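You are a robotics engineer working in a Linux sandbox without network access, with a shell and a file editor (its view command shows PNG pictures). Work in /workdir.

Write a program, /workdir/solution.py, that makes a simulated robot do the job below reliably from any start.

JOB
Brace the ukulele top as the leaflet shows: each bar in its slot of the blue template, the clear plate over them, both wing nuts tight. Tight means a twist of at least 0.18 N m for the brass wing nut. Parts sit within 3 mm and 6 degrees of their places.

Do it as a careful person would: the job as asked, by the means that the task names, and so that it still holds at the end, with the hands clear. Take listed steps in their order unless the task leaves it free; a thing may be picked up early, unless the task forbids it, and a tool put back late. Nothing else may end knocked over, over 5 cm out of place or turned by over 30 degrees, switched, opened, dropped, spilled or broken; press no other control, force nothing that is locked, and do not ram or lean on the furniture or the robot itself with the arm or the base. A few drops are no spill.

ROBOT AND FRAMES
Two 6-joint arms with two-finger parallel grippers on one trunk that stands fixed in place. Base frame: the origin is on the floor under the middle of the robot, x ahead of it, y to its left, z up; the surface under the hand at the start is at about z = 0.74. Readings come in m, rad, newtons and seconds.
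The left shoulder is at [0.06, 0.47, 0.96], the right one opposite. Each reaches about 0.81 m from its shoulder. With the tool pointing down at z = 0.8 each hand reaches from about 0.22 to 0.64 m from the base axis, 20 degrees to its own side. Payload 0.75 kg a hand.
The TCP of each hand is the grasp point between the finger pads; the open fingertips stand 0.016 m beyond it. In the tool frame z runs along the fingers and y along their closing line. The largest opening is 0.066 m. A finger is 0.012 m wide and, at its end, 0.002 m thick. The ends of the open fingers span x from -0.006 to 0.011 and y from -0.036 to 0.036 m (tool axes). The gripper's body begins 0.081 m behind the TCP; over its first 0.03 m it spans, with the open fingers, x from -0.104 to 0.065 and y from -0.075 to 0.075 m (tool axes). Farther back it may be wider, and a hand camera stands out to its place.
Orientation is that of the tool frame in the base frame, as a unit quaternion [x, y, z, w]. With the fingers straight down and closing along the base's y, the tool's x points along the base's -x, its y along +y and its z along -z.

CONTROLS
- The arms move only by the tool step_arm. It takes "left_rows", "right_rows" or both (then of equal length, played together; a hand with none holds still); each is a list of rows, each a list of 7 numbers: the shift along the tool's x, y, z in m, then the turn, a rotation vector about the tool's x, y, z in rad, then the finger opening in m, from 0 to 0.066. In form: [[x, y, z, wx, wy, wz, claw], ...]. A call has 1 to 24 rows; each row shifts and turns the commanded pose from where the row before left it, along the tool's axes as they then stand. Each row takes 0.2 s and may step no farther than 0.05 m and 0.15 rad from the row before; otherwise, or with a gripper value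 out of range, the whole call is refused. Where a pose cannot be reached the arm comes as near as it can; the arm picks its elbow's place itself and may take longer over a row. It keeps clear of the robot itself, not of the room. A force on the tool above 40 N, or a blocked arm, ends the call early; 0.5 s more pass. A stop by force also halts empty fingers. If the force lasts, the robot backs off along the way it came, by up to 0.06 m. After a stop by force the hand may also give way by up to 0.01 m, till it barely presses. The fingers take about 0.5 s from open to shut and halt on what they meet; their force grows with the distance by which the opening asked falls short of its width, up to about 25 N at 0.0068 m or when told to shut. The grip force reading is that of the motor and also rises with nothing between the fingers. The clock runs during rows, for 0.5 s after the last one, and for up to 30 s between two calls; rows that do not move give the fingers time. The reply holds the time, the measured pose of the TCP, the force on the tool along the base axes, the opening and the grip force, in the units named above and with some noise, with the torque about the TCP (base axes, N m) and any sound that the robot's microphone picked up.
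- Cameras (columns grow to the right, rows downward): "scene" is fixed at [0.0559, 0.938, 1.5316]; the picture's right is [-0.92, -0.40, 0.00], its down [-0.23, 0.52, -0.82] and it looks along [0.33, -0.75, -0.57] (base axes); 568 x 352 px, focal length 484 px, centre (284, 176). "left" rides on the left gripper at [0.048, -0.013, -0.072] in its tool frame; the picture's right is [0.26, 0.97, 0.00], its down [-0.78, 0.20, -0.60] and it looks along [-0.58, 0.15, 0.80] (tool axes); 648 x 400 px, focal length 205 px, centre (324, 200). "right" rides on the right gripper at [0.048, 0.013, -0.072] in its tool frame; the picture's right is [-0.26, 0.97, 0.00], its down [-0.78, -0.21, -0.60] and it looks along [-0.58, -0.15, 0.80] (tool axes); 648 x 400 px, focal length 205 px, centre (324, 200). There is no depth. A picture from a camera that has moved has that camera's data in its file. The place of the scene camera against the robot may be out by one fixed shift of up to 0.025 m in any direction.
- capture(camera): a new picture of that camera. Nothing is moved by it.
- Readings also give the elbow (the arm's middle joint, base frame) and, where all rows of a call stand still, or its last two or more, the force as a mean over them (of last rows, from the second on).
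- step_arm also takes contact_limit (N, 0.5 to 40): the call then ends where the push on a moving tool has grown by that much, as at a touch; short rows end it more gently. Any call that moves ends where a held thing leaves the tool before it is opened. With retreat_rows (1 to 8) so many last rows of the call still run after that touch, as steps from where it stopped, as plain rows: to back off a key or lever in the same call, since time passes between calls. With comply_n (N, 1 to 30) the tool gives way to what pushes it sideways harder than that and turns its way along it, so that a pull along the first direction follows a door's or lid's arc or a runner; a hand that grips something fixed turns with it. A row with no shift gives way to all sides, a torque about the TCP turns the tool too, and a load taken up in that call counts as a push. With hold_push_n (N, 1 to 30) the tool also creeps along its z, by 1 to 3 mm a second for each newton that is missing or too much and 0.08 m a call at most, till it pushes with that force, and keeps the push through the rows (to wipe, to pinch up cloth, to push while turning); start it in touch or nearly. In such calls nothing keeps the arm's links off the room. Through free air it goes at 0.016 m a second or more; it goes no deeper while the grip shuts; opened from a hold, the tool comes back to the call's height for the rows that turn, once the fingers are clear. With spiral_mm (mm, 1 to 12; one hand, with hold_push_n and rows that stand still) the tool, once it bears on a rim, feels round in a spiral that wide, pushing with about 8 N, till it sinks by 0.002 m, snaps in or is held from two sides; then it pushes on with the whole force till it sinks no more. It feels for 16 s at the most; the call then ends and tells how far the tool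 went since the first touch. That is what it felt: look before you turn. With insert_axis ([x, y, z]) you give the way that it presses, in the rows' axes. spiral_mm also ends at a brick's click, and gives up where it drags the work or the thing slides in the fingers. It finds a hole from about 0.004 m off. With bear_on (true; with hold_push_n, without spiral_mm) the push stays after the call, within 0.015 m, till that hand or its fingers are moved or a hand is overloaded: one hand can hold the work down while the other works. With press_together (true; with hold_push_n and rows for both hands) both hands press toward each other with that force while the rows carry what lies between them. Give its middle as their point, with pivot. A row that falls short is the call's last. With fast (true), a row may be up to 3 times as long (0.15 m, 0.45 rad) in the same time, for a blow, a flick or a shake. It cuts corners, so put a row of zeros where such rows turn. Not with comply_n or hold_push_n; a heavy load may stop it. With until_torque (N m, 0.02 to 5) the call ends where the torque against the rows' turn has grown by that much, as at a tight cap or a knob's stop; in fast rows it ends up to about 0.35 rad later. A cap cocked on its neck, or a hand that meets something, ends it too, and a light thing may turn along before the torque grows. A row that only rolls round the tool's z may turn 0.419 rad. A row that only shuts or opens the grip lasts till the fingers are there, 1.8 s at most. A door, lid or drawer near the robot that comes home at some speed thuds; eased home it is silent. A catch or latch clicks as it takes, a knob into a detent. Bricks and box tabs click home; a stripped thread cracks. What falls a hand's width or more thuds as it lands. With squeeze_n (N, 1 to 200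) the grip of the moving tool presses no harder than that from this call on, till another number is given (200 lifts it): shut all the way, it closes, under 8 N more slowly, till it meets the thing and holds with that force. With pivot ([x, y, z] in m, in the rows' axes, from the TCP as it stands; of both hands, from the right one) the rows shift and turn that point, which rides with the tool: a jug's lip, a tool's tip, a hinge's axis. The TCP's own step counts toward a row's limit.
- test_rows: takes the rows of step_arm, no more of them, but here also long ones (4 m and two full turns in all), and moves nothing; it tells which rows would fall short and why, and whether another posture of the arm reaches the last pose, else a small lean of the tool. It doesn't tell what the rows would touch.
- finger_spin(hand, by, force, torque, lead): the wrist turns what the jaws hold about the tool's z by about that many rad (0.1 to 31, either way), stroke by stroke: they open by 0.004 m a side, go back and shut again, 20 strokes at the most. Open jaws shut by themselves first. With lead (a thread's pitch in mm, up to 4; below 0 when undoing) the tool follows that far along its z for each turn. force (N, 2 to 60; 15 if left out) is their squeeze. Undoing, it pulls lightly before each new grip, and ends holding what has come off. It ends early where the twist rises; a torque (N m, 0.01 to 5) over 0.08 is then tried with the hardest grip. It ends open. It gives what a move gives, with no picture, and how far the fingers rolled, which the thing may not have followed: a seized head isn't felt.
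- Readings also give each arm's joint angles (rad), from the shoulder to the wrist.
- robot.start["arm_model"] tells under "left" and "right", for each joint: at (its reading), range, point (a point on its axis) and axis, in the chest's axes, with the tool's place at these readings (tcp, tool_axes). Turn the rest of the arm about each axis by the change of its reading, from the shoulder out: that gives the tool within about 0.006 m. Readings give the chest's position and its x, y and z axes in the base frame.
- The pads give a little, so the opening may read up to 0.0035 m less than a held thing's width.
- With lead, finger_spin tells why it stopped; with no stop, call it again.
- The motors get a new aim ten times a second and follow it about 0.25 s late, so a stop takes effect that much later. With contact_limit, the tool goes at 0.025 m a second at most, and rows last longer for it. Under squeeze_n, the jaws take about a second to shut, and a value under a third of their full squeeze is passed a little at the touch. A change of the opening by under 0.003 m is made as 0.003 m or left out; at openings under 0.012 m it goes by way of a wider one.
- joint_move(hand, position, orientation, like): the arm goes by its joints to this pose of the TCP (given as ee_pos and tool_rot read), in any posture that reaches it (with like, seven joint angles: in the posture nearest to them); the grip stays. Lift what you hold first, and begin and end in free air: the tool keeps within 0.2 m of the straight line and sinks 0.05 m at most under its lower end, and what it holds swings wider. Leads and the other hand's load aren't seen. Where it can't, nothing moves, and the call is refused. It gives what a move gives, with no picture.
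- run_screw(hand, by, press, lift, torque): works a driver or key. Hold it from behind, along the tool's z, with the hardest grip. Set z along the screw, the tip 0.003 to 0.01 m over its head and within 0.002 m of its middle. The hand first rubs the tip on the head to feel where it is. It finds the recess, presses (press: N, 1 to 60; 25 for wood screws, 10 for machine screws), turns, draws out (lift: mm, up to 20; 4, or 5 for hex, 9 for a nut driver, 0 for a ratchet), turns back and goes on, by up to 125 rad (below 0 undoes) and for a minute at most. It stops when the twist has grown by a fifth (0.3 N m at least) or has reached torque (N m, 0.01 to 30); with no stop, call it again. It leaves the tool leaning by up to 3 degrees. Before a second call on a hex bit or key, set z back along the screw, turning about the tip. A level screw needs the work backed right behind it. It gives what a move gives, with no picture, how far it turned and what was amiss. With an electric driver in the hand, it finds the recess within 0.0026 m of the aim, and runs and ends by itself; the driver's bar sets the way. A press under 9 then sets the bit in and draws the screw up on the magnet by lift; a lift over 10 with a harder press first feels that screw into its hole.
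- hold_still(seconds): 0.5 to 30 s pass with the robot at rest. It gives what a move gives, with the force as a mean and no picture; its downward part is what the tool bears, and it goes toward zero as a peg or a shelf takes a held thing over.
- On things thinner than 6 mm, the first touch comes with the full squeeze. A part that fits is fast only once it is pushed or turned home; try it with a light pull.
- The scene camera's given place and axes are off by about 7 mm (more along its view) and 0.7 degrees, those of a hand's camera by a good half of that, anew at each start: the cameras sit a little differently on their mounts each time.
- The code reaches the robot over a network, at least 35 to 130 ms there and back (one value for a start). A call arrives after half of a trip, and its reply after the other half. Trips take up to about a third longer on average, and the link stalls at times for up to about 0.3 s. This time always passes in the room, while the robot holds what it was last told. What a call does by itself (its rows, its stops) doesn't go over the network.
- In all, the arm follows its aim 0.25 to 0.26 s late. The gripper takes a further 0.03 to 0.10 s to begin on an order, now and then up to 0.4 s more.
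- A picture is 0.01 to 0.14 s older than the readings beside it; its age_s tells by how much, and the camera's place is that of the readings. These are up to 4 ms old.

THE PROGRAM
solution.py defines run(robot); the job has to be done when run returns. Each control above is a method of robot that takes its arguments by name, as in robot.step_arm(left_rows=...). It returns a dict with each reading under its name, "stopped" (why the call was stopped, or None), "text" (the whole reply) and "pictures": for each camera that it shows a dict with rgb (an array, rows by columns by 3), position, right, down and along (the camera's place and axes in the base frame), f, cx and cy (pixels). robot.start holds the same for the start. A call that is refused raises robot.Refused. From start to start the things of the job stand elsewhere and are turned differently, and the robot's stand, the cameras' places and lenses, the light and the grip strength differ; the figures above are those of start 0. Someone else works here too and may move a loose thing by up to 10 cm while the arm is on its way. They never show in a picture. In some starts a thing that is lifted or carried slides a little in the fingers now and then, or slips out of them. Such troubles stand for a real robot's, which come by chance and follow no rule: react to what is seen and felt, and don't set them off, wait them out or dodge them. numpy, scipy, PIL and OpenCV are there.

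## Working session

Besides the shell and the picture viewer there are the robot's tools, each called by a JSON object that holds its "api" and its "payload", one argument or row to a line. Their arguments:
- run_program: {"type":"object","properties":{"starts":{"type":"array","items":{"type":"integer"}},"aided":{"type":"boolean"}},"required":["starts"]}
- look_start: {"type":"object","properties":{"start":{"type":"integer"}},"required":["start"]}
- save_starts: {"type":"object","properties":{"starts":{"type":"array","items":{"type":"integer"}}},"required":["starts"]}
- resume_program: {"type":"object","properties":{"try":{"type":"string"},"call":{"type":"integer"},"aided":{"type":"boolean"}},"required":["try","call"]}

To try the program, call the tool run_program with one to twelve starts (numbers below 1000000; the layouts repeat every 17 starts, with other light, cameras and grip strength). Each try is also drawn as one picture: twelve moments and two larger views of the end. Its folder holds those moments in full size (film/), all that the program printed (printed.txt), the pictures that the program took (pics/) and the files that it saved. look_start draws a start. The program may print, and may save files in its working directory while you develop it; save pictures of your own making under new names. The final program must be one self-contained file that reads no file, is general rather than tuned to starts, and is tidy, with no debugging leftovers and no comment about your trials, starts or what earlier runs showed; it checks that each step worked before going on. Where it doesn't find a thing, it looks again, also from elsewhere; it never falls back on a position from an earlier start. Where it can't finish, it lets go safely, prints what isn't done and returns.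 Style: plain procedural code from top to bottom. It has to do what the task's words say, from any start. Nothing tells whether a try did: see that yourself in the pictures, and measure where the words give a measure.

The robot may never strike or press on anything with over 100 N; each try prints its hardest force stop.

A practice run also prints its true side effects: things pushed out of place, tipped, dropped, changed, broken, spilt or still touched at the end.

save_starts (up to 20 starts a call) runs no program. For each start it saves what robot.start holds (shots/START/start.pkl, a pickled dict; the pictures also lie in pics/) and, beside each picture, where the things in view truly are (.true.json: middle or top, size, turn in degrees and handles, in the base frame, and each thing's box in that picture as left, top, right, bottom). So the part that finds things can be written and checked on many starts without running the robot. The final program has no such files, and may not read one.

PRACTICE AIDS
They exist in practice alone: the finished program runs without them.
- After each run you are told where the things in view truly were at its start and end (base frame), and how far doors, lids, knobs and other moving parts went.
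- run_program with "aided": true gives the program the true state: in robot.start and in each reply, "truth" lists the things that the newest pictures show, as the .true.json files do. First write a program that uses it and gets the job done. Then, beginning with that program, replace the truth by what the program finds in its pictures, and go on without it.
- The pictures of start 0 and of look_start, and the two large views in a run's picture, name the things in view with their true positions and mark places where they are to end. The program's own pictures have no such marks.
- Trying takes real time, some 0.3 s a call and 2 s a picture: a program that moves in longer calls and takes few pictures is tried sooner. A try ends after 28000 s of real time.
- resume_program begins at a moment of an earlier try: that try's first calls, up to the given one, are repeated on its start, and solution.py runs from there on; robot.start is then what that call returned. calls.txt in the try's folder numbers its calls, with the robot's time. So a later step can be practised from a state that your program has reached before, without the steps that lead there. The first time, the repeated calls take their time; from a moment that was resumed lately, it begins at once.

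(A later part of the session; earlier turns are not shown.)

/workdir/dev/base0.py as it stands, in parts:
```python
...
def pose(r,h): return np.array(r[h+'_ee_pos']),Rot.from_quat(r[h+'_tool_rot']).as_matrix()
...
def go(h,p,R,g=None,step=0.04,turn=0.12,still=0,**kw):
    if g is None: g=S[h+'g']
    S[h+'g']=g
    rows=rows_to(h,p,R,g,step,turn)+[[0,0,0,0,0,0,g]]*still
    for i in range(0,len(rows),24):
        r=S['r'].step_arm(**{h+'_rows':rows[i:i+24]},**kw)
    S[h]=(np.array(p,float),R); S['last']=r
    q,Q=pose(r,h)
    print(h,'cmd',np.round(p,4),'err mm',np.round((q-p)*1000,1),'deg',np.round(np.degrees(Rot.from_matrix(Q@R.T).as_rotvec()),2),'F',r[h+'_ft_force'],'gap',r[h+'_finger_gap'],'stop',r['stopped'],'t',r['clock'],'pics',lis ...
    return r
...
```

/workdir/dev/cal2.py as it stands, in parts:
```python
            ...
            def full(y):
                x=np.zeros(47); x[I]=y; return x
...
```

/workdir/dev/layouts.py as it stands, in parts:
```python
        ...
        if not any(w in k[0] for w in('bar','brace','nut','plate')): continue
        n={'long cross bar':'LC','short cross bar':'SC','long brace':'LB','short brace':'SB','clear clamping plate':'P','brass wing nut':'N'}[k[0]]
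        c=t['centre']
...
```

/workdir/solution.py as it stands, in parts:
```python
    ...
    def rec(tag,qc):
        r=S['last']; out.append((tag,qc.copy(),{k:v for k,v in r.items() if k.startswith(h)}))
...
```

```bash
cd /workdir; mkdir -p src; cat > src/00_head.py <<'E'
"""Brace the ukulele top: seven bars into their slots, the clear plate, two wing nuts.

Lengths are in metres. "World" is the jig's own frame: origin on the table under the
jig's middle, y along the instrument toward its lower bout, z up.
"""
import cv2
import numpy as np
from scipy import ndimage
from scipy.interpolate import CubicSpline
from scipy.optimize import least_squares
from scipy.spatial.transform import Rotation

MM = 0.001
DEG = np.pi / 180
UP = np.array([0.0, 0.0, 1.0])
DOWN = np.diag([-1.0, 1.0, -1.0])          # tool axes with the fingers straight down
HANDS = ("left", "right")
SIDE = {"left": 1, "right": -1}
OTHER = {"left": "right", "right": "left"}
WIDE = 0.066                               # largest finger opening

JOB = {}                                   # the robot and what is known of the work
ARM = {}                                   # state and calibration of each arm


def turn(vector):
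    return cv2.Rodrigues(np.asarray(vector, float))[0]


def turn_of(matrix):
    return Rotation.from_matrix(matrix).as_rotvec()


def about_x(angle):
    c, s = np.cos(angle), np.sin(angle)
    return np.array([[1, 0, 0], [0, c, -s], [0, s, c]])


def about_y(angle):
    c, s = np.cos(angle), np.sin(angle)
    return np.array([[c, 0, s], [0, 1, 0], [-s, 0, c]])


def about_z(angle):
    c, s = np.cos(angle), np.sin(angle)
    return np.array([[c, -s, 0], [s, c, 0], [0, 0, 1]])


def norm(vectors):
    return np.linalg.norm(vectors, axis=-1)


def unit(vectors):
    return vectors / (norm(vectors)[..., None] + 1e-12)


def compose(a, b):
    """Pose b, given in frame a, expressed in a's parent. A pose is (position, axes)."""
    return a[0] + a[1] @ b[0], a[1] @ b[1]


def invert(pose):
    return -pose[1].T @ pose[0], pose[1].T


def carry(pose, points):
    return pose[0] + points @ pose[1].T


def shifted(pose, shift):
    return pose[0] + shift, pose[1]


def nudged(pose, step):
    """A pose shifted by step[:3] and turned about its own origin by step[3:]."""
    return pose[0] + step[:3], turn(step[3:]) @ pose[1]


def difference(a, b):
    """The step that nudges pose b onto pose a."""
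    return np.r_[a[0] - b[0], turn_of(a[1] @ b[1].T)]


E
cat > src/10_arm.py <<'E'
# ---------------------------------------------------------------- the arms

UPPER_ARM, FOREARM, WRIST_TO_TCP = 0.3059, 0.3000, 0.1997
ELBOW_CRANK = 0.1974
WRIST_AXES = np.array([[0.0, 0, 1], [0, 1, 0], [-1, 0, 0]])
# Joints: waist, upper arm's rise, elbow's bend, forearm roll, wrist pitch, wrist roll.
JOINT_LOW = np.array([-2.9, 0.19, 0.25, -2.0, 0.22, -2.95])
JOINT_HIGH = np.array([2.9, 2.2, 2.5, 2.0, 2.12, 2.95])
DEAD_BAND = np.array([4.0, 14.0, 9.5, 4.0, 5.0, 5.0]) * 1e-3     # half widths, from friction
DROOP = np.array([0.0, 6.0, 0.0, 0.0, -4.0, 0.0]) * 1e-3

# Calibration: joint offsets, give under gravity, camera mount, pose of the jig.
OFFSET, GIVE, MOUNT, STAND = slice(0, 6), slice(6, 8), slice(8, 14), slice(14, 20)
PRIOR = np.r_[1e-4, [3 * DEG] * 5, 0.02, 0.02, [4 * MM] * 3, [0.35 * DEG] * 3,
              0.03, 0.03, 0.008, 0.7 * DEG, 0.7 * DEG, 5 * DEG]


def shoulder(hand):
    return np.array([0.06, 0.47 * SIDE[hand], 0.96])


def forward(hand, q):
    """Tool pose in the base frame for these joint angles."""
    upper = about_z(q[0]) @ about_y(-q[1])
    fore = upper @ about_y(q[2])
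    axes = fore @ about_x(q[3]) @ about_y(q[4]) @ about_x(q[5]) @ WRIST_AXES
    return shoulder(hand) + upper[:, 0] * UPPER_ARM + fore[:, 0] * FOREARM + axes[:, 2] * WRIST_TO_TCP, axes


def inverse(hand, pose):
    """Joint angles for a tool pose in the base frame; a straight arm where it is too far."""
    d = pose[0] - WRIST_TO_TCP * pose[1][:, 2] - shoulder(hand)
    waist = np.arctan2(d[1], d[0])
    bend = np.arccos(np.clip((d @ d - UPPER_ARM ** 2 - FOREARM ** 2) / (2 * UPPER_ARM * FOREARM), -1, 1))
    rise = np.arctan2(d[2], np.hypot(d[0], d[1])) + np.arctan2(FOREARM * np.sin(bend), UPPER_ARM + FOREARM * np.cos(bend))
    rest = (about_z(waist) @ about_y(bend - rise)).T @ pose[1]
    pitch = np.arccos(np.clip(rest[0, 2], -1, 1))
    roll = np.arctan2(rest[1, 2], -rest[2, 2])
    rest = (about_x(roll) @ about_y(pitch)).T @ rest
    return np.array([waist, rise, bend, roll, pitch, np.arctan2(rest[2, 1], rest[1, 1])])


def joint_errors(q, fit):
    """True joint angles less the ones that are read."""
    errors = fit[OFFSET].copy()
    errors[1] += fit[GIVE][0] * (np.cos(q[1]) - 0.8)
    errors[2] += fit[GIVE][1] * (np.cos(q[2] - q[1]) - 0.9)
    return errors


def jig_in_base(fit):
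    return nudged(JOB["jig"], fit[STAND])


def tool_at(hand, q, fit=None):
    """True tool pose in the world for these joint readings."""
    fit = ARM[hand]["fit"] if fit is None else fit
    return compose(invert(jig_in_base(fit)), forward(hand, q + joint_errors(q, fit)))


def joints_for(hand, pose):
    """The joint readings at which the tool truly has this pose in the world."""
    fit = ARM[hand]["fit"]
    q = inverse(hand, compose(jig_in_base(fit), pose))
    return q - joint_errors(q, fit)


def tool(hand):
    return tool_at(hand, ARM[hand]["q"])


def within_limits(q):
    return bool(np.all(q > JOINT_LOW) and np.all(q < JOINT_HIGH))


def reachable(hand, pose):
    return within_limits(joints_for(hand, pose))


def position_jacobian(hand, q):
    here = forward(hand, q)[0]
    return np.array([forward(hand, q + step)[0] - here for step in np.eye(6) * 1e-6]).T / 1e-6


def note(reply):
    """Take in a reply's readings; the finely read position sharpens the joint angles."""
    for hand in HANDS:
        a, mirror = reply[hand + "_joint angles"], -SIDE[hand]
        q = np.array([mirror * a[0], np.pi / 2 - ELBOW_CRANK - a[1], a[3] - ELBOW_CRANK, mirror * a[4], a[5], mirror * a[6]])
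        jac = position_jacobian(hand, q)
        q += np.linalg.solve(jac.T @ jac + 0.04 * np.eye(6), jac.T @ (reply[hand + "_ee_pos"] - forward(hand, q)[0]))
        ARM[hand].update(q=q, gap=reply[hand + "_finger_gap"], force=np.array(reply[hand + "_ft_force"]),
                         torque=np.array(reply[hand + "_torque"]))
    return reply


def take_over(hand):
    """Start from where the arm stands, after the robot has set the commanded pose itself."""
    arm = ARM[hand]
    arm.update(command=forward(hand, arm["q"]), goal=arm["q"].copy(), push=np.zeros(6), way=np.zeros(6))


def play(hand, aims, opening=None, rest=0, **options):
    """Command a series of joint angles, one row or more for each. True if it ran to its end."""
    arm = ARM[hand]
    arm["opening"] = float(np.clip(arm["opening"] if opening is None else opening, 0, WIDE))
    rows = []
    for aim in list(aims) + list(aims[-1:]) * rest:
        (start, axes), end = arm["command"], forward(hand, aim)
        shift, spin = end[0] - start, turn_of(axes.T @ end[1])
        count = int(max(norm(shift) / 0.049, norm(spin) / 0.149)) + 1
        for _ in range(count):
            rows.append([*map(float, axes.T @ shift / count), *map(float, spin / count), arm["opening"]])
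            axes = axes @ turn(spin / count)
        arm["command"] = end
    for first in range(0, len(rows), 24):
        reply = note(JOB["robot"].step_arm(**{hand + "_rows": rows[first:first + 24]}, **options))
        if reply["stopped"]:
            take_over(hand)
            return False
    return True


def follow(hand, path, opening=None, rest=0, **options):
    """Lead the joints along a path, aiming past it by the friction that holds each back."""
    arm = ARM[hand]
    aims = []
    for q in path:
        way = np.sign(q - arm["goal"]) * (abs(q - arm["goal"]) > 0.4e-3)
        turned = (way != 0) & (way != arm["way"])
        arm["push"] = np.where(turned, way * DEAD_BAND + arm["droop"], arm["push"])
        arm["way"] = np.where(turned, way, arm["way"])
        arm["goal"] = q
        aims.append(q + arm["push"])
    return play(hand, aims, opening, rest, **options)


def line(hand, pose, pace=0.03):
    """Joint path along the straight line from the tool's present goal to a pose."""
    start = tool_at(hand, ARM[hand]["goal"])
    step = difference(pose, start)
    count = int(max(norm(step[:3]) / pace, norm(step[3:]) / (4 * pace))) + 1
    return [joints_for(hand, nudged(start, step * (i + 1) / count)) for i in range(count)]


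def glide(hand, pose, opening=None, pace=0.03, rest=0):
    return follow(hand, line(hand, pose, pace), opening, rest)


def set_fingers(hand, opening, rest=1, **options):
    arm = ARM[hand]
    return play(hand, [arm["goal"] + arm["push"]], opening, rest, **options)


def settle(hand, pose, tolerance=0.5 * MM, tries=8, lever=0.06):
    """Bring the measured pose onto the given one in free air. Returns the miss that is left."""
    arm = ARM[hand]
    arm["goal"] = joints_for(hand, pose)
    for attempt in range(tries + 1):
        error = difference(pose, tool(hand))
        miss = max(norm(error[:3]), lever * norm(error[3:]))
        if miss < tolerance or attempt == tries:
            return miss
        need = arm["goal"] - arm["q"]
        need[3:] *= abs(need[3:]) * lever > 0.5 * tolerance
        jac = position_jacobian(hand, arm["q"])
        gap = forward(hand, arm["goal"])[0] - forward(hand, arm["q"])[0] - jac[:, 3:] @ need[3:]
        need[:3] = np.linalg.solve(jac[:, :3].T @ jac[:, :3] + 2e-4 * np.eye(3), jac[:, :3].T @ gap)
        need[:3] *= abs(need[:3]) * norm(jac[:, :3].T) > 0.4 * tolerance
        way = np.sign(need)
        turned = (way != 0) & (way != arm["way"])
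        across = np.where(arm["way"] == 0, 0.7, 1.3) * way * DEAD_BAND
        arm["push"] = arm["push"] + np.where(turned, across + 0.5 * need, 0.8 * need + 0.4e-3 * way)
        arm["way"] = np.where(turned, way, arm["way"])
        if not play(hand, [arm["goal"] + arm["push"]]):
            return miss


E
cat > src/20_sight.py <<'E'
# ---------------------------------------------------------------- the jig, and seeing it

BOARD_TOP, BASE_TOP, TEMPLATE_TOP = 7 * MM, 25 * MM, 32 * MM
BASE_SIZE = (0.200, 0.324)
# Slots: kind of bar, middle x and y in mm, direction in degrees, length and width in mm.
SLOTS = [("long cross bar", 0, -93.1, 0, 110.5, 10.2), ("short cross bar", 0, -18.4, 0, 86.3, 10.2),
         ("long brace", 0, 43.7, 90, 89.3, 8.2), ("long brace", 31.2, 42.7, 80, 89.3, 8.2),
         ("long brace", -31.2, 42.7, 100, 89.3, 8.2),
         ("short brace", 27.3, 106.7, -20, 43.8, 8.2), ("short brace", -27.3, 106.7, 20, 43.8, 8.2)]
SOUND_HOLE = (-55.75, 25.06)                # y and radius in mm
# Distance of the template's outline from the middle in mm, every 7.5 degrees from -y round to +y.
OUTLINE = [126.6, 126.7, 126.8, 124.7, 117.5, 105.4, 88.8, 72.9, 63.4, 58.9, 57.8, 58.8, 62.1,
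           67.9, 76.6, 87.8, 100.1, 110.9, 119.0, 123.5, 125.8, 126.4, 126.0, 125.2, 124.8]


def rectangle_edges(x, y, heading, length, width, spacing):
    """Points along a rectangle, with their outward normals."""
    points, normals = [], []
    for quarter, (half, across) in enumerate([(length / 2, width / 2), (width / 2, length / 2)] * 2):
        axes = about_z(heading + quarter * np.pi / 2)
        span = max(across - 3 * MM, 0.2 * across)
        for t in np.linspace(-span, span, max(2, int(2 * span / spacing) + 1)):
            points.append(np.array([x, y, 0]) + axes @ [half, t, 0])
            normals.append(axes[:, 0])
    return np.array(points), np.array(normals)


def jig_edges():
    """Edge points, normals (out of the blue, or of the base) and owner: a slot's number,
    -1 for the template's other edges, -2 for the base."""
    parts = []
    for number, (_, x, y, heading, length, width) in enumerate(SLOTS):
        points, normals = rectangle_edges(x * MM, y * MM, heading * DEG, length * MM, width * MM, 6 * MM)
        parts.append((points + TEMPLATE_TOP * UP, -normals, number))
    a = np.arange(0, 360, 12) * DEG
    ray = np.c_[np.cos(a), np.sin(a), 0 * a]
    parts.append((ray * SOUND_HOLE[1] * MM + [0, SOUND_HOLE[0] * MM, TEMPLATE_TOP], -ray, -1))
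    radius = CubicSpline(np.linspace(-90, 90, len(OUTLINE)) * DEG, np.array(OUTLINE) * MM, bc_type="clamped")
    a = np.arange(-88.75, 90, 2.5) * DEG
    ray = np.c_[np.cos(a), np.sin(a), 0 * a]
    normals = unit(ray * radius(a)[:, None] - np.cross(UP, ray) * radius(a, 1)[:, None])
    for mirror in ([1, 1, 1], [-1, 1, 1]):
        parts.append((ray * radius(a)[:, None] * mirror + TEMPLATE_TOP * UP, normals * mirror, -1))
    points, normals = rectangle_edges(0, 0, 0, *BASE_SIZE, 8 * MM)
    parts.append((points + BASE_TOP * UP, normals, -2))
    return (np.vstack([p for p, _, _ in parts]), np.vstack([n for _, n, _ in parts]),
            np.concatenate([[owner] * len(p) for p, _, owner in parts]))


JIG_POINTS, JIG_NORMALS, JIG_OWNER = jig_edges()


def project(view, points, camera=None):
    position, axes = camera or view["camera"]
    local = (points - position) @ axes
    return local[..., :2] / np.maximum(local[..., 2:], 1e-4) * view["f"] + view["centre"]


def rays(view, pixels):
    local = np.concatenate([(pixels - view["centre"]) / view["f"], np.ones(pixels.shape[:-1] + (1,))], -1)
    return local @ view["camera"][1].T


def sample(image, pixels, method=cv2.INTER_LINEAR):
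    """The image's values at these pixel positions; zero outside it."""
    flat = np.clip(pixels, -9, 3000).astype(np.float32).reshape(-1, 2)
    padded = np.vstack([flat, np.zeros((-len(flat) % 512 or 512, 2), np.float32)]).reshape(-1, 512, 2)
    values = cv2.remap(image, padded, None, method)
    return values.reshape((-1,) + image.shape[2:])[:len(flat)].reshape(pixels.shape[:-1] + image.shape[2:])


def level_grid(xs, ys, z):
    return np.stack([*np.meshgrid(xs, ys, indexing="ij"), np.full((len(xs), len(ys)), z)], -1)


def picture_normals(view, points, tangents, outward):
    """Where edge points show in the picture, and the edges' outward normals there."""
    pixels = project(view, points)
    along = unit(project(view, points + 1e-4 * tangents) - pixels)
    normals = np.c_[along[:, 1], -along[:, 0]]
    sign = np.sign(((project(view, points + 1e-4 * outward) - pixels) * normals).sum(1))
    return pixels, normals * sign[:, None]


def peak(values, index):
    """Sub-sample position of each row's peak at the given index."""
    rows, index = np.arange(len(values)), np.clip(index, 1, values.shape[1] - 2)
    before, at, after = values[rows, index - 1], values[rows, index], values[rows, index + 1]
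    return index + np.clip(0.5 * (before - after) / np.minimum(before - 2 * at + after, -1e-9), -0.5, 0.5)


def find_edges(view, pixels, normals, tint, span):
    """Look along each normal for the place where the tint (weights on log colour) rises most.
    Returns the edges' pixels and how strong each is."""
    steps = np.arange(-span - 2, span + 2.01, 0.25)
    spots = pixels[:, None] + normals[:, None] * steps[:, None]
    colours = np.maximum(sample(view["rgb"], spots, cv2.INTER_CUBIC), 0)
    rise = 4 * ndimage.gaussian_filter1d((np.log(colours + 12) * tint[:, None]).sum(2), 4, axis=1, order=1)
    rise *= (abs(steps) <= span) * (sample(view["clear"], spots) > 0.99)
    rows, best = np.arange(len(pixels)), np.argmax(rise * np.exp(-0.35 * (steps / span) ** 2), 1)
    before, after = colours[rows, np.maximum(best - 7, 0)], colours[rows, best + 7]
    sharp = ndimage.gaussian_filter1d((colours * (after - before)[:, None]).sum(2), 2.5, axis=1, order=1)
    finest = np.argmax(np.where(abs(np.arange(len(steps)) - best[:, None]) <= 5, sharp, -1e9), 1)
    good = (abs(finest - best) < 5) & (np.maximum(before, after).max(1) > 45)
    return pixels + normals * (steps[0] + 0.25 * peak(sharp, finest))[:, None], rise[rows, best] * good


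def robust_step(jacobian, misses, scale, stiffness, pull=0.0):
    """The step that best removes the misses, with little heed to outliers. A prior of the given
    stiffness draws it toward pull. Returns it with its information matrix."""
    step = np.zeros(jacobian.shape[1])
    for _ in range(5):
        weighted = jacobian / (1 + ((misses + jacobian @ step) / scale) ** 2)[:, None] / scale ** 2
        information = weighted.T @ jacobian
        step = np.linalg.solve(information + stiffness, stiffness @ (pull + 0 * step) - weighted.T @ misses)
    return step, information


def edge_jacobian(view, points, normals, pivot):
    """How far edge points move along their picture normals when nudged about a pivot."""
    position, axes = view["camera"]
    local = (points - position) @ axes
    slope = np.c_[normals, -(normals * local[:, :2]).sum(1) / local[:, 2]] * view["f"] / local[:, 2:] @ axes.T
    return np.c_[slope, np.cross(points - pivot, slope)]


def track_jig(view, spans, spread):
    """Refine the view's camera pose on the jig's edges. Returns how many of them agree, what
    share of those in sight that is, and the information matrix."""
    start = view["camera"]
    stiffness = np.diag(1 / np.repeat(spread, 3) ** 2)
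    for span in spans:
        position, axes = view["camera"]
        use = ((JIG_POINTS - position) @ axes[:, 2] > 0.02) & ~np.isin(JIG_OWNER, JOB["filled"])
        use &= (JIG_OWNER != -2) | (((position - JIG_POINTS) * JIG_NORMALS).sum(1) < 0)
        use &= sample(view["clear"], project(view, JIG_POINTS)) > 0.99
        if use.sum() < 30:
            view["camera"] = start
            return 0, 0.0, np.zeros((6, 6))
        points, outward = JIG_POINTS[use], JIG_NORMALS[use]
        pixels, normals = picture_normals(view, points, np.cross(UP, outward), outward)
        tint = np.where((JIG_OWNER[use] == -2)[:, None], [-1.5, 1.5, 0], [1, 0, -1])
        found, strength = find_edges(view, pixels, normals, tint, span)
        seen = strength > 0.05
        misses = ((pixels - found) * normals).sum(1)[seen]
        jacobian = -edge_jacobian(view, points[seen], normals[seen], position)
        step, information = robust_step(jacobian, misses, max(0.35, span / 5), stiffness, difference(start, view["camera"]))
        view["camera"] = nudged(view["camera"], step)
    agree = int((abs(misses + jacobian @ step) < 0.7).sum())
    return agree, agree / use.sum(), information


def search_jig(view, reach):
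    """Find the template within reach of the world's origin, for a roughly known camera pose."""
    cell = 2 * MM
    axis = np.arange(-reach - 0.16, reach + 0.16, cell)
    pixels = project(view, level_grid(axis, axis, TEMPLATE_TOP))
    colours = sample(view["rgb"], pixels)
    warmth = np.log((colours[..., 0] + 12) / (colours[..., 2] + 12))
    valid = (sample(view["clear"], pixels) > 0.99) & (colours.max(2) > 30)
    slopes = [ndimage.gaussian_filter(warmth, 1.2, order=order) for order in ((1, 0), (0, 1))]
    gain = ndimage.binary_erosion(valid, iterations=2) / (np.hypot(*slopes) + 0.03)
    slopes = np.dstack([slope * gain for slope in slopes]).astype(np.float32)
    guesses = []
    for heading in np.arange(-30, 31, 4) * DEG:
        for scale in (0.95, 1.0, 1.05):
            blue, axes = JIG_OWNER > -2, about_z(heading)
            cells = np.round(scale * JIG_POINTS[blue] @ axes.T / cell).astype(int) + 80
            pattern = np.zeros((161, 161, 2), np.float32)
            pattern[cells[:, 0], cells[:, 1]] = (JIG_NORMALS[blue] @ axes.T)[:, :2]
            match = cv2.matchTemplate(slopes, pattern, cv2.TM_CCORR)
            i, j = np.unravel_index(match.argmax(), match.shape)
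            guesses.append((match[i, j], heading, scale, np.array([axis[i + 80], axis[j + 80], TEMPLATE_TOP])))
    start, results = view["camera"], []
    for _, heading, scale, middle in sorted(guesses, key=lambda guess: -guess[0])[:4]:
        back = about_z(-heading)
        view["camera"] = back @ (start[0] - middle) / scale + TEMPLATE_TOP * UP, back @ start[1]
        results.append((*track_jig(view, (8, 6, 6, 4, 4, 3, 2, 2), (0.03, 0.1)), view["camera"]))
    *best, view["camera"] = max(results, key=lambda result: result[0])
    return best


def camera_mount(hand, fit=None):
    return nudged(ARM[hand]["mount"], (ARM[hand]["fit"] if fit is None else fit)[MOUNT])


def camera_at(hand, q, fit=None):
    return compose(tool_at(hand, q, fit), camera_mount(hand, fit))


def calibrate(hand):
    """Fit the arm's errors to all its sightings of the jig and of its own fingertips."""
    arm = ARM[hand]

    def misses(scaled):
        fit = scaled * PRIOR
        parts = [weight @ difference(camera_at(hand, q, fit), seen) for q, seen, weight in arm["sightings"]]
        return np.concatenate([scaled] + parts + [tip_misses(hand, fit)])

    arm["fit"] = least_squares(misses, arm["fit"] / PRIOR, loss="soft_l1", f_scale=2, max_nfev=8, xtol=1e-3).x * PRIOR


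def make_view(hand, picture):
    """A hand camera's picture, with the camera's pose as the arm's readings give it."""
    arm = ARM[hand]
    view = {"hand": hand, "rgb": np.asarray(picture["rgb"], np.float32), "f": picture["f"], "q": arm["q"],
            "centre": np.array([picture["cx"], picture["cy"]]) - 0.5, "gap": arm["gap"],
            "camera": camera_at(hand, arm["q"]), "fixed": False}
    view["clear"] = clear_of_fingers(view)
    return view


def look(hand, learn=False):
    """Take a picture. Where the jig shows, its edges fix the camera's pose."""
    arm = ARM[hand]
    view = make_view(hand, JOB["robot"].capture(camera=hand)["pictures"][hand])
    expected = view["camera"]
    if len(arm["sightings"]) < 4:
        agree, share, information = search_jig(view, 0.06)
    else:
        agree, share, information = track_jig(view, (5, 3, 2, 2), (1.5 * MM, 0.3 * DEG))
    view["fixed"] = agree >= 60 and share > 0.4
    if not view["fixed"]:
        view["camera"] = expected
    elif learn and agree >= 100:
        spread = 6 * np.linalg.inv(information) + np.diag(np.repeat([0.35 * MM, 0.06 * DEG], 3) ** 2)
        arm["sightings"].append((arm["q"], view["camera"], np.linalg.cholesky(np.linalg.inv(spread)).T))
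        calibrate(hand)
    view["tool"] = compose(view["camera"], invert(camera_mount(hand)))
    return view


E
cat > dev/tmp_fingers.py <<'E'
def tip_misses(hand, fit):
    return np.zeros(0)


def clear_of_fingers(view):
    clear = np.ones(view["rgb"].shape[:2], np.float32)
    clear[:3] = clear[-3:] = clear[:, :3] = clear[:, -3:] = 0
    return clear * (cv2.erode(cv2.GaussianBlur(view["rgb"].max(2), (0, 0), 1.5), np.ones((3, 3))) > 28)


E
cat > src/80_setup.py <<'E'
# ---------------------------------------------------------------- getting ready

def begin(robot):
    JOB.clear()
    JOB.update(robot=robot, jig=(np.array([0.4, 0.0, 0.74]), np.eye(3)), filled=[])
    for hand in HANDS:
        ARM[hand] = {"fit": np.zeros(len(PRIOR)), "sightings": [], "tips": [], "opening": WIDE, "droop": DROOP.copy()}
    note(robot.start)
    for hand in HANDS:
        take_over(hand)
        picture = robot.start["pictures"][hand]
        axes = Rotation.from_matrix(np.array([picture["right"], picture["down"], picture["along"]]).T).as_matrix()
        ARM[hand]["mount"] = compose(invert(ARM[hand]["command"]), (np.array(picture["position"]), axes))


def gaze(hand, target, distance, heading, pitch=0.0, roll=0.0):
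    """Tool pose from which the camera has the target in the free part of its picture."""
    axes = about_z(heading) @ about_y(pitch) @ about_x(roll) @ DOWN
    sight = unit(np.array([-0.3, 0.1 * SIDE[hand], 1.0]))
    return target - axes @ (distance * sight + camera_mount(hand)[0]), axes


def locate_jig():
    best = None
    for hand in HANDS:
        view = make_view(hand, JOB["robot"].start["pictures"][hand])
        read = compose(JOB["jig"], view["camera"])
        agree, share, _ = search_jig(view, 0.25)
        if best is None or agree > best[0]:
            best = agree, compose(read, invert(view["camera"]))
    position, axes = best[1]
    JOB["jig"] = np.array([position[0], position[1], 0.74]), about_z(np.arctan2(axes[1, 0], axes[0, 0]))
    return best[0]


E
cat > /tmp/k.py <<'E'
import pickle,json,time,glob
for f in ['src/00_head.py','src/10_arm.py','src/20_sight.py','dev/tmp_fingers.py','src/80_setup.py']: exec(open(f).read())
class R: pass
np.set_printoptions(linewidth=200,suppress=True,precision=3)
for s in list(range(17))+[17,18,19,23,24,27,30,40,44,47]:
    r=R(); r.start=pickle.load(open(f'shots/{s}/start.pkl','rb')); begin(r); t=time.time(); n=locate_jig()
    T=[x for c in ('scene','left','right') for x in json.load(open(f'shots/{s}/pics/000_{c}.true.json'))['things'] if x['name']=='bracing jig'][0]
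    print(s,n,np.round((JOB['jig'][0]-T['centre'])[:2]*1000),round(np.degrees(turn_of(JOB['jig'][1])[2]),1),round(time.time()-t,1),end=' | ')
print(ARM['left']['mount'],ARM['right']['mount'])
E
python3 /tmp/k.py
```

```text
0 353 [4. 7.] 0.9 6.6 | 1 307 [-25.   4.] 1.5 5.9 | 2 270 [-8.  5.] 0.7 5.7 | 3 258 [-6. 10.] 0.3 5.4 | 4 340 [-6. -4.] 0.9 5.4 | 5 302 [ 7. 28.] -4.9 5.5 | 6 326 [-3.  8.] -0.3 5.4 | 7 278 [ -9. -23.] 1.0 5.2 | 8 349 [ 8. 11.] 2.6 5.3 | 9 384 [19.  6.] -0.8 6.2 | 10 305 [  3. -18.] -2.5 5.3 | 11 266 [ -5. -11.] -1.4 6.5 | 12 336 [12.  1.] -0.4 5.5 | 13 373 [7. 9.] 2.2 5.1 | 14 247 [-5.  7.] 1.6 5.4 | 15 317 [13. -0.] -0.2 7.0 | 16 260 [ 4. -5.] -0.9 6.0 | 17 382 [14. -6.] -2.1 5.3 | 18 341 [-28.  10.] 2.5 4.9 | 19 235 [-13.   4.] 0.7 5.0 | 23 308 [-12.  12.] -0.6 5.9 | 24 332 [-1. 15.] 2.4 5.8 | 27 292 [ -4. -13.] -3.1 5.3 | 30 399 [-2. 14.] 2.7 5.0 | 40 319 [-2.  4.] -0.6 5.3 | 44 222 [-1. -8.] -2.3 5.9 | 47 407 [-3. 21.] 2.6 5.2 | (array([ 0.048, -0.013, -0.072]), array([[ 0.256, -0.776, -0.577],
       [ 0.967,  0.205,  0.153],
       [-0.001, -0.597,  0.802]])) (array([ 0.047,  0.013, -0.072]), array([[-0.257, -0.775, -0.578],
       [ 0.966, -0.207, -0.152],
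       [-0.001, -0.598,  0.802]]))
```

```bash
cd /workdir; cat > dev/hook.py <<'E'
# ---- dev hooks
import pickle, time, traceback
DEV = {"views": [], "calls": [], "log": open("log.txt", "w"), "truth": None}
np.set_printoptions(linewidth=200, suppress=True, precision=2)
def log(*a):
    print(f"[{len(DEV['calls'])}]", *a, file=DEV["log"], flush=True)
class Rec:
    def __init__(s, r): s.r = r; s.start = r.start; s.Refused = r.Refused
    def __getattr__(s, n):
        def f(**k):
            o = getattr(s.r, n)(**k)
            if o.get("truth") is not None: DEV["truth"] = o["truth"]
            d = dict(o)
            if d.get("pictures"): d["pictures"] = {c: {**p, "rgb": cv2.imencode(".png", p["rgb"])[1]} for c, p in d["pictures"].items()}
            DEV["calls"].append((n, k, d))
            if o.get("stopped"): log("STOPPED", n, o["stopped"])
            return o
        return f
_look = look
def look(hand, *a, **k):
    v = _look(hand, *a, **k)
    DEV["views"].append({**{a: b for a, b in v.items() if a in ("hand", "f", "q", "centre", "gap", "camera", "fixed", "tool")}, "call": len(DEV["calls"]) - 1, "tag": DEV.get("tag"), "pred": camera_at(hand, v["q"]),
                         "tools": {h: tool(h) for h in HANDS}, "gaps": {h: ARM[h]["gap"] for h in HANDS}, "mount": camera_mount(hand)})
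    return v
_run = run
def run(robot):
    t = time.time()
    try: _run(Rec(robot))
    except Exception:
        log(traceback.format_exc()); print(traceback.format_exc()[-600:])
    log("real time", time.time() - t)
    pickle.dump({"start": robot.start, "calls": DEV["calls"], "views": DEV["views"], "arm": ARM, "job": {k: v for k, v in JOB.items() if k != "robot"}}, open("rec.pkl", "wb"))
E
cat > dev/exp1.py <<'E'
def swing(hand, pose, opening=None):
    a, b = ARM[hand]["goal"], joints_for(hand, pose)
    n = int(max(abs(b - a) / [0.07, 0.07, 0.1, 0.13, 0.13, 0.13])) + 1
    return follow(hand, [a + (b - a) * (i + 1) / n for i in range(n)], opening, 1)
def park(hand):
    swing(hand, compose(invert(JOB["jig"]), (np.array([0.26, 0.42 * SIDE[hand], 1.02]), DOWN)))
def calib(hand):
    o = carry(invert(JOB["jig"]), shoulder(hand)); az = np.arctan2(-o[1], -o[0])
    C = [gaze(hand, 0.03 * UP, d, az + h, p, r) for d in (0.17, 0.25) for h in (-1.8, -0.9, 0, 0.9, 1.8) for p in (-0.35, 0, 0.35) for r in (-0.45, 0, 0.45)]
    C = [c for c in C if reachable(hand, c) and c[0][2] > 0.12 and c[0][0] < 0.13]
    Q = np.array([joints_for(hand, c) for c in C]) * [4, 3, 2, 1.5, 1.5, 0.6]
    ch = [int(np.argmin(norm(Q - Q.mean(0))))]
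    while len(ch) < 8: ch.append(int(np.argmax(np.min([norm(Q - Q[i]) for i in ch], 0))))
    for i in sorted(ch, key=lambda i: Q[i, 5]):
        swing(hand, C[i]); p = camera_at(hand, ARM[hand]["q"]); v = look(hand, True)
        log(hand, v["fixed"], difference(v["camera"], p) * 1000, len(ARM[hand]["sightings"]))
    log(ARM[hand]["fit"] * 1000)
def shot(hand, tag, target, d, h, p=0, r=0, opening=None):
    c = gaze(hand, np.array(target), d, h, p, r)
    if not reachable(hand, c): log("unreachable", tag, h, p, r, joints_for(hand, c)); return
    up = tool(hand); up = up[0] * [1, 1, 0] + max(up[0][2], 0.13) * UP, up[1]
    if norm((up[0] - c[0])[:2]) > 0.12:
        glide(hand, up); swing(hand, (c[0] * [1, 1, 0] + max(c[0][2], 0.13) * UP, c[1]))
    swing(hand, c, opening); DEV["tag"] = tag; pr = camera_at(hand, ARM[hand]["q"]); v = look(hand)
    log(tag, v["fixed"], c[0] * 1000, difference(v["camera"], pr) * 1000)
def run(robot):
    begin(robot); locate_jig()
    park("left"); calib("right"); park("right"); calib("left")
    rng = np.random.default_rng(0)
    for c in ([-0.02, 0.1, 0.09], [0.04, 0.04, 0.09]):
        swing("left", (np.array(c), DOWN))
        for i in range(6):
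            g = nudged((np.array(c), DOWN), np.r_[rng.normal(size=3) * (0.01 if i % 2 else 0.002), rng.normal(size=3) * 0.01]); glide("left", g)
            e = [norm(difference(g, tool("left"))[:3])]
            for k in range(7): settle("left", g, 0.3 * MM, 1); e.append(norm(difference(g, tool("left"))[:3]))
            log("settle", np.array(e) * 1000, difference(g, tool("left"))[3:] * 1000)
    for h, p, r in ((0, 0, 0), (0, -0.3, 0), (-1.4, 0, 0), (-1.2, -0.3, 0)): shot("left", "sb", [-0.02, 0.238, 0.01], 0.125, h, p, r)
    for h, p, r in ((0, 0, 0), (0, -0.3, 0), (-1.4, 0, 0)): shot("left", "lb", [0.025, 0.238, 0.01], 0.13, h, p, r)
    for h, p, r in ((0, 0, 0), (0, -0.35, 0), (-0.8, -0.3, 0)): shot("left", "lc", [0.16, 0.238, 0.01], 0.13, h, p, r)
    for h, p, r in ((0, -0.3, 0), (-0.6, -0.3, 0), (-1.2, -0.3, 0), (-0.6, -0.1, 0)): shot("left", "plate", [0.175, 0.14, 0.01], 0.13, h, p, r)
    for h, p, r in ((-0.6, -0.3, 0), (-1.4, -0.3, 0)): shot("left", "stud", [0.0, 0.146, 0.055], 0.125, h, p, r)
    # pose the left hand for the right camera
    for hh in (0, -np.pi / 4, -np.pi / 2):
        swing("left", (np.array([-0.02, 0.08, 0.14]), about_z(hh) @ DOWN))
        for g in (0.066, 0.012):
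            set_fingers("left", g, 3); DEV["tag"] = "own"; look("left")
            shot("right", "hand", [-0.02, 0.08, 0.19], 0.27, np.pi / 2, -1.0, 0)
    set_fingers("left", 0.066); park("left")
    for h, p, r in ((0, 0, 0), (0, -0.4, 0), (1.4, 0, 0), (1.2, -0.4, 0), (0.7, 0.3, 0), (2.2, -0.3, 0), (-0.8, -0.3, 0)): shot("right", "nut", [-0.072, -0.206, 0.015], 0.135, h, p, r)
    for h, p, r in ((0, -0.3, 0), (0.6, -0.3, 0), (1.2, -0.3, 0)): shot("right", "plate", [0.175, -0.13, 0.01], 0.14, h, p, r)
    for h, p, r in ((0, -0.3, 0), (0.6, -0.3, 0), (1.2, -0.3, 0)): shot("right", "handle", [0.175, -0.02, 0.02], 0.19, h, p, r)
    for g in (0.04, 0.025, 0.012, 0.0): set_fingers("right", g, 3); DEV["tag"] = "own"; look("right")
    park("right")
E
cat src/00_head.py src/10_arm.py src/20_sight.py dev/tmp_fingers.py src/80_setup.py dev/exp1.py dev/hook.py > solution.py
```

```text
(no output)
```

{"api": "run_program", "payload": {
  "starts": [0],
  "aided": true
}}

```text
start 0: the program ran to its end; ended at 329 s after 231 calls; force stops 2, the hardest at 47 N; side effects: none; picture: runs/008_start0/film.png
truly, at the start (base frame, m): long cross bar middle [0.618, 0.173, 0.753], turned -90.0 degrees; short cross bar middle [0.573, 0.173, 0.753], turned -90.0 degrees; long brace middle [0.52, 0.203, 0.753], turned 81.0 degrees; long brace middle [0.483, 0.173, 0.753], turned -90.0 degrees; long brace middle [0.438, 0.173, 0.753], turned -90.0 degrees; short brace middle [0.393, 0.173, 0.753], turned -90.0 degrees; short brace middle [0.316, 0.182, 0.753], turned 59.0 degrees; clear clamping plate middle [0.588, -0.065, 0.76], turned -90.0 degrees; brass wing nut middle [0.341, -0.271, 0.755], turned -61.0 degrees; brass wing nut middle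 [0.612, -0.258, 0.755], turned 76.0 degrees; bracing jig middle [0.413, -0.065, 0.777], turned -90.0 degrees; green job board middle [0.473, -0.035, 0.743], turned -90.0 degrees; fret wax bottle middle [0.383, 0.275, 0.766], turned -90.0 degrees; fretboard oil bottle middle [0.458, 0.275, 0.78], turned -90.0 degrees; string cleaner bottle middle [0.528, 0.275, 0.782], turned -90.0 degrees; guitar polish bottle middle [0.603, 0.275, 0.79], turned -90.0 degrees
truly, at the end (base frame, m): long cross bar middle [0.622, 0.169, 0.753], turned -90.0 degrees; short cross bar middle [0.577, 0.169, 0.753], turned -90.0 degrees; long brace middle [0.524, 0.199, 0.753], turned 81.0 degrees; long brace middle [0.487, 0.169, 0.753], turned -90.0 degrees; long brace middle [0.442, 0.169, 0.753], turned -90.0 degrees; short brace middle [0.32, 0.179, 0.753], turned 59.0 degrees; clear clamping plate middle [0.592, -0.069, 0.76], turned -90.0 degrees; brass wing nut middle [0.344, -0.274, 0.755], turned -61.0 degrees; brass wing nut middle [0.615, -0.262, 0.755], turned 76.0 degrees; fret wax bottle middle [0.388, 0.276, 0.766], turned -90.0 degrees; black foam pad middle [0.524, 0.521, 0.851]; fretboard oil bottle middle [0.458, 0.275, 0.78], turned -90.0 degrees; wooden care kit middle [0.448, -0.45, 0.755], turned -90.0 degrees; string cleaner bottle middle [0.528, 0.275, 0.782], turned -90.0 degrees; guitar polish bottle middle [0.603, 0.275, 0.79], turned -90.0 degrees
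```

```bash
cd /workdir; cat $(ls -d runs/*start0 | tail -1)/log.txt | tr -s ' '
```

```text
[4] right True [ 12.02 6.52 -0.37 17.13 -10.5 41.75] 1
[6] right True [ -1.63 0.67 -0.84 -21.14 12.07 -15.18] 2
[8] right True [ -0.77 0.14 2.98 -2.66 1.02 -11.57] 3
[10] right True [-0.16 0.11 0.67 -1.68 1.67 -2.48] 4
[12] right True [ 1.05 -0.67 0.1 3.1 3.94 2.13] 5
[14] right True [-0.18 -0.68 -0.45 2.24 -1.05 1.07] 6
[16] right True [-1.12 0.06 0.21 1.3 -5.32 1.76] 7
[18] right True [ 0.43 -0.18 0.11 -0.39 1.45 0.56] 8
[18] [ 0. -2.82 -14.98 21.83 16.14 -39.62 -0.72 -1.49 2.58 0.73 -1.43 -5.7 9.49 -0.51 -4.85 -4.01 3.34 -3.44 -3. -11.87]
[21] left True [ -7.23 6.02 -3.91 -20.66 6.1 -12.41] 1
[23] left True [ -2.86 0.45 0.7 -4.58 -15.93 3.74] 2
[25] left True [ 0.31 0.05 0.43 -0.47 2.13 3.54] 3
[28] left True [ 7.83 1.01 0.89 0.22 -3.76 -0.55] 4
[30] left True [-0.3 -1.18 -1.25 -0.67 -1.09 -0.5 ] 5
[32] left True [-0.69 -0.58 -0.32 4.07 -1.09 3.23] 6
[34] left True [ 0.73 0.06 -0.14 1.89 5.03 0.88] 7
[36] left True [ 0.88 0.51 -1.05 0.54 5.04 -0.42] 8
[36] [ 0. -2.24 3.44 -14.46 -33.54 18.64 -2.61 0.11 2.29 6.48 -1.56 2.29 0.77 -0.37 -1.09 -8.4 0.03 1.43 4.86 -18.99]
[41] settle [2.48 1.44 0.21 0.21 0.21 0.21 0.21 0.21] [ 1.8 -1.47 -0.89]
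[49] settle [5.26 5.64 4.07 1.07 1.02 1.13 0.54 0.57] [ 0.28 2.97 -2.91]
[57] settle [4.58 3. 1.37 3.8 4.35 2.07 0.91 2.48] [-6.3 -7.44 0.07]
[65] settle [6.9 3.66 0.77 1.05 2.2 2.28 4.33 3.07] [-5.05 -4.11 -1.5 ]
[73] settle [8.43 3.98 6.25 3.85 1.05 3.62 1.92 3.59] [1.14 0.42 2.98]
[81] settle [3.73 1.99 1.09 0.79 0.84 1.19 1.21 0.36] [ 3.12 -1.1 -0.87]
[90] settle [ 32.82 32.37 39.64 39.9 45.23 55. 87.34 164.16] [-73.89 -62.71 -2.47]
[98] settle [337.64 292.74 432.29 433.72 433.95 541.84 541.89 538.15] [-428.46 -355.5 5.99]
[105] STOPPED step_arm stopped in row 3 (left hand): the force on the tool passed its limit at 40 N (the readings are from after the stop); the commanded pose is now the measured one
[106] settle [535.41 397.87 324.11 377.3 377.71 377.37 381.41 176.27] [ 72.14 112.8 -76.14]
[114] settle [174.43 117.58 156.71 307.5 403.8 403.87 403.92 404.16] [-150.18 -140.61 -17.39]
[122] STOPPED step_arm stopped in row 4 (left hand): the force on the tool passed its limit at 47 N (the readings are from after the stop); the commanded pose is now the measured one
[122] settle [422.12 422.03 422.03 421.8 421.59 421.68 293.14 249.57] [-317.57 -285.32 100.27]
[130] settle [ 27.64 30.75 37.68 41.31 55.86 94.72 185.37 371.35] [-150.52 -122.34 -7.56]
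[134] sb False [ -5.44 232.15 56.08] [0. 0. 0. 0. 0. 0.]
[136] sb False [-19.71 232.15 58.33] [0. 0. 0. 0. 0. 0.]
[138] sb False [-23.29 222.66 56.08] [0. 0. 0. 0. 0. 0.]
[140] sb False [-25.35 235.61 58.33] [0. 0. 0. 0. 0. 0.]
[142] lb False [ 38.13 231.67 60.85] [0. 0. 0. 0. 0. 0.]
[144] lb False [ 22.52 231.67 62.46] [0. 0. 0. 0. 0. 0.]
[146] lb False [ 21. 223.99 60.85] [0. 0. 0. 0. 0. 0.]
[146] unreachable lc 0 0 0 [-0.52 0.07 -0. 0.01 1.67 -0.54]
[150] lc False [154.9 231.67 62.27] [0. 0. 0. 0. 0. 0.]
[152] lc False [153.73 235.37 62.46] [0. 0. 0. 0. 0. 0.]
[152] unreachable plate 0 -0.3 0 [-0.71 0.06 -0. 0.21 1.43 -0.74]
[152] unreachable plate -0.6 -0.3 0 [-0.66 0.14 0.16 0.03 1.28 -0.07]
[152] unreachable plate -1.2 -0.3 0 [-0.6 0.06 -0. -0.16 1.42 0.6 ]
[152] unreachable plate -0.6 -0.1 0 [-0.65 0.06 -0. 0.02 1.57 -0.07]
[156] stud False [ -3.06 141.01 103.33] [0. 0. 0. 0. 0. 0.]
[158] stud False [ -5.72 144.72 103.33] [0. 0. 0. 0. 0. 0.]
[165] hand False [-31.44 -89.58 266.54] [0. 0. 0. 0. 0. 0.]
[169] hand False [-31.44 -89.58 266.54] [0. 0. 0. 0. 0. 0.]
[174] hand False [-31.44 -89.58 266.54] [0. 0. 0. 0. 0. 0.]
[178] hand False [-31.44 -89.58 266.54] [0. 0. 0. 0. 0. 0.]
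[183] hand False [-31.44 -89.58 266.54] [0. 0. 0. 0. 0. 0.]
[187] hand False [-31.44 -89.58 266.54] [0. 0. 0. 0. 0. 0.]
[193] nut False [ -60.6 -207.44 70.34] [0. 0. 0. 0. 0. 0.]
[195] nut False [ -83.05 -207.44 70.41] [0. 0. 0. 0. 0. 0.]
[197] nut False [ -68.65 -195.01 70.34] [0. 0. 0. 0. 0. 0.]
[199] nut False [ -74.67 -216.82 70.41] [0. 0. 0. 0. 0. 0.]
[201] nut False [ -50.24 -189.55 64.5 ] [0. 0. 0. 0. 0. 0.]
[203] nut False [ -67.62 -209.57 71.23] [0. 0. 0. 0. 0. 0.]
[206] nut False [ -76.84 -203.08 71.23] [0. 0. 0. 0. 0. 0.]
[210] plate False [ 166.76 -130.96 70.37] [0. 0. 0. 0. 0. 0.]
[212] plate False [ 168.74 -135.44 70.37] [0. 0. 0. 0. 0. 0.]
[214] plate False [ 172.91 -138.03 70.37] [0. 0. 0. 0. 0. 0.]
[218] handle False [139.01 -16.19 121.68] [0. 0. 0. 0. 0. 0.]
[220] handle False [143.15 -37.18 121.68] [0. 0. 0. 0. 0. 0.]
[222] handle False [158.41 -52.16 121.68] [0. 0. 0. 0. 0. 0.]
[231] real time 409.71824765205383
```

```bash
cd /workdir; cat > dev/load.py <<'E'
import pickle,glob,sys,time,json
def src(*fs):
    for f in fs: exec(compile(open(f).read(),f,'exec'),sys._getframe(1).f_globals)
def load(run):
    import cv2,numpy as np
    np.set_printoptions(linewidth=220,suppress=True,precision=2)
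    R=pickle.load(open(glob.glob(f'/workdir/runs/{run}*/rec.pkl')[0],'rb'))
    for v in R['views']:
        v['rgb']=cv2.imdecode(R['calls'][v['call']][2]['pictures'][v['hand']]['rgb'],1).astype(np.float32)
    return R
E
cat > /tmp/k.py <<'E'
exec(open('dev/load.py').read()); src('src/00_head.py','src/10_arm.py','src/20_sight.py','dev/tmp_fingers.py','src/80_setup.py')
R=load('008')
class X: start=R['start']
begin(X)
cmd={h:ARM[h]['command'] for h in HANDS}
for i,(n,k,o) in enumerate(R['calls'][:86]):
    if n!='step_arm': continue
    for h in HANDS:
        for r in k.get(h+'_rows',[]): cmd[h]=compose(cmd[h],(np.array(r[:3]),turn(r[3:6])))
    note(o)
    if i>=41 and i<81:
        c=inverse('left',cmd['left']); q=ARM['left']['q']
        if i==41: Q=q
        print(i,np.round((c-Q)*1e3)[[0,1,2,4]],np.round((q-Q)*1e3,1)[[0,1,2,4]],np.round((q-c)*1e3)[[0,1,2,4]])
    if i>=81: print(i,[l for l in o['text'].splitlines() if not l.startswith(('left_','right_','chest','clock'))])
E
python3 /tmp/k.py | tr -s ' '
```

```text
41 [ 0. -0. 19. -11.] [0. 0. 0. 0.] [ -0. 0. -19. 11.]
42 [-7. 22. 6. -3.] [-6.1 0.1 1.3 3.5] [ 1. -22. -5. 6.]
43 [-1. 29. 3. -3.] [-3.7 1. -1.8 5.7] [ -3. -28. -5. 8.]
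44 [-7. 34. 2. -3.] [-3.5 3.2 -8.5 7.1] [ 3. -31. -10. 10.]
45 [ -8. 38. 17. -11.] [-3.9 4.2 -7.3 4.8] [ 4. -34. -25. 16.]
46 [ -9. 41. 21. -11.] [-5.5 7.2 0.4 0.5] [ 3. -34. -21. 12.]
47 [-3. 42. 8. -3.] [-5. 10.4 1.9 2.1] [ -2. -32. -6. 5.]
48 [-3. 23. 6. -3.] [-4.9 11. 2.1 0.6] [ -2. -12. -3. 4.]
49 [-46. 44. 22. 3.] [-47.7 11.8 0.9 18.7] [ -2. -32. -21. 15.]
50 [-37. 54. 31. -8.] [-39.5 14.6 -0.1 11.2] [ -2. -39. -31. 19.]
51 [-44. 61. 41. -8.] [-40.2 30.3 20.6 4.8] [ 3. -30. -20. 13.]
52 [-45. 39. 24. 1.] [-41.3 30.4 12.2 12.4] [ 4. -9. -12. 11.]
53 [-45. 33. 24. -7.] [-42.2 30.7 12.1 5.4] [ 3. -3. -12. 12.]
54 [-40. 27. 24. 2.] [-42.4 26.7 12. 7.4] [ -3. -1. -12. 5.]
55 [-39. 26. 38. 2.] [-42.2 23.4 14.3 7.5] [ -4. -2. -23. 5.]
56 [-37. 44. 38. 2.] [-38.8 23.4 14.6 16.7] [ -1. -21. -23. 15.]
57 [-18. 46. 2. 20.] [-15.3 22.9 -1.6 21.3] [ 2. -23. -3. 1.]
58 [-26. 48. 20. 26.] [-21.4 23.1 -1.2 30.8] [ 5. -25. -22. 4.]
59 [-27. 50. 31. 19.] [-22.7 23.7 7.1 30.4] [ 4. -27. -24. 12.]
60 [-21. 51. 33. 19.] [-22.4 24. 12.5 25.4] [ -1. -27. -20. 7.]
61 [-20. 52. 20. 26.] [-19.8 23.9 2.2 40.7] [ 1. -29. -18. 14.]
62 [-27. 54. 37. 14.] [-22.9 24.4 3.1 33.3] [ 4. -29. -33. 20.]
63 [-21. 55. 43. 9.] [-23. 24.5 23.7 17.9] [ -2. -30. -20. 9.]
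64 [-20. 56. 25. 21.] [-18.7 24.9 17.1 28.5] [ 1. -31. -8. 8.]
65 [-35. 3. -1. 15.] [-30.2 5.1 -2.4 24.6] [ 5. 2. -1. 10.]
66 [-36. 24. -12. 15.] [-30.3 2.1 -18.9 25.2] [ 6. -22. -7. 11.]
67 [-37. 32. 1. 15.] [-30.6 5.7 -5.1 16.2] [ 6. -26. -7. 2.]
68 [-38. 36. -16. 25.] [-32.6 7.6 -11.9 28.4] [ 5. -29. 4. 4.]
69 [-32. 40. -18. 16.] [-32. 9.5 -20.7 28.5] [ -0. -30. -2. 13.]
70 [-30. 42. -3. 12.] [-29.3 15. -17.5 19.1] [ 1. -27. -14. 7.]
71 [-36. 22. -1. 20.] [-30.1 16. -12.4 24.7] [ 6. -6. -12. 4.]
72 [-37. 17. -15. 20.] [-34.3 12.4 -22.8 31.4] [ 3. -5. -8. 11.]
73 [-58. 41. 13. 27.] [-56.7 12.7 0.5 30.8] [ 1. -28. -13. 4.]
74 [-50. 47. 16. 27.] [-49.8 18.3 2.2 31.8] [ 1. -29. -13. 5.]
75 [-57. 49. 16. 27.] [-52.6 19.1 2.4 35.4] [ 4. -30. -13. 8.]
76 [-51. 51. 17. 18.] [-50.4 20.9 2.4 31.3] [ 1. -30. -15. 13.]
77 [-57. 33. 17. 18.] [-52.3 21.5 2.4 30.6] [ 5. -11. -15. 13.]
78 [-57. 31. 18. 18.] [-52.7 21.4 2.1 28.3] [ 4. -10. -16. 10.]
79 [-51. 50. 21. 18.] [-52.2 21.2 2.3 28.4] [ -1. -29. -19. 10.]
80 [-51. 51. 24. 18.] [-50.9 22.1 4.9 28.4] [ -0. -29. -19. 10.]
81 ["left joints allow a turn about the tool's z of: [3.84, -2.094]"]
82 ["left joints allow a turn about the tool's z of: [3.84, -2.094]"]
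83 ['left hand out of reach, approached as far as the arm can: row 1 (row 1: joint 2 at its end (1 is at the shoulder); short by 0.009 m and 0.017 rad)', "left joints allow a turn about the tool's z of: [3.84, -2.094]"]
84 ["left joints allow a turn about the tool's z of: [3.84, -2.094]"]
85 ["left joints allow a turn about the tool's z of: [4.014, -2.094]"]
```

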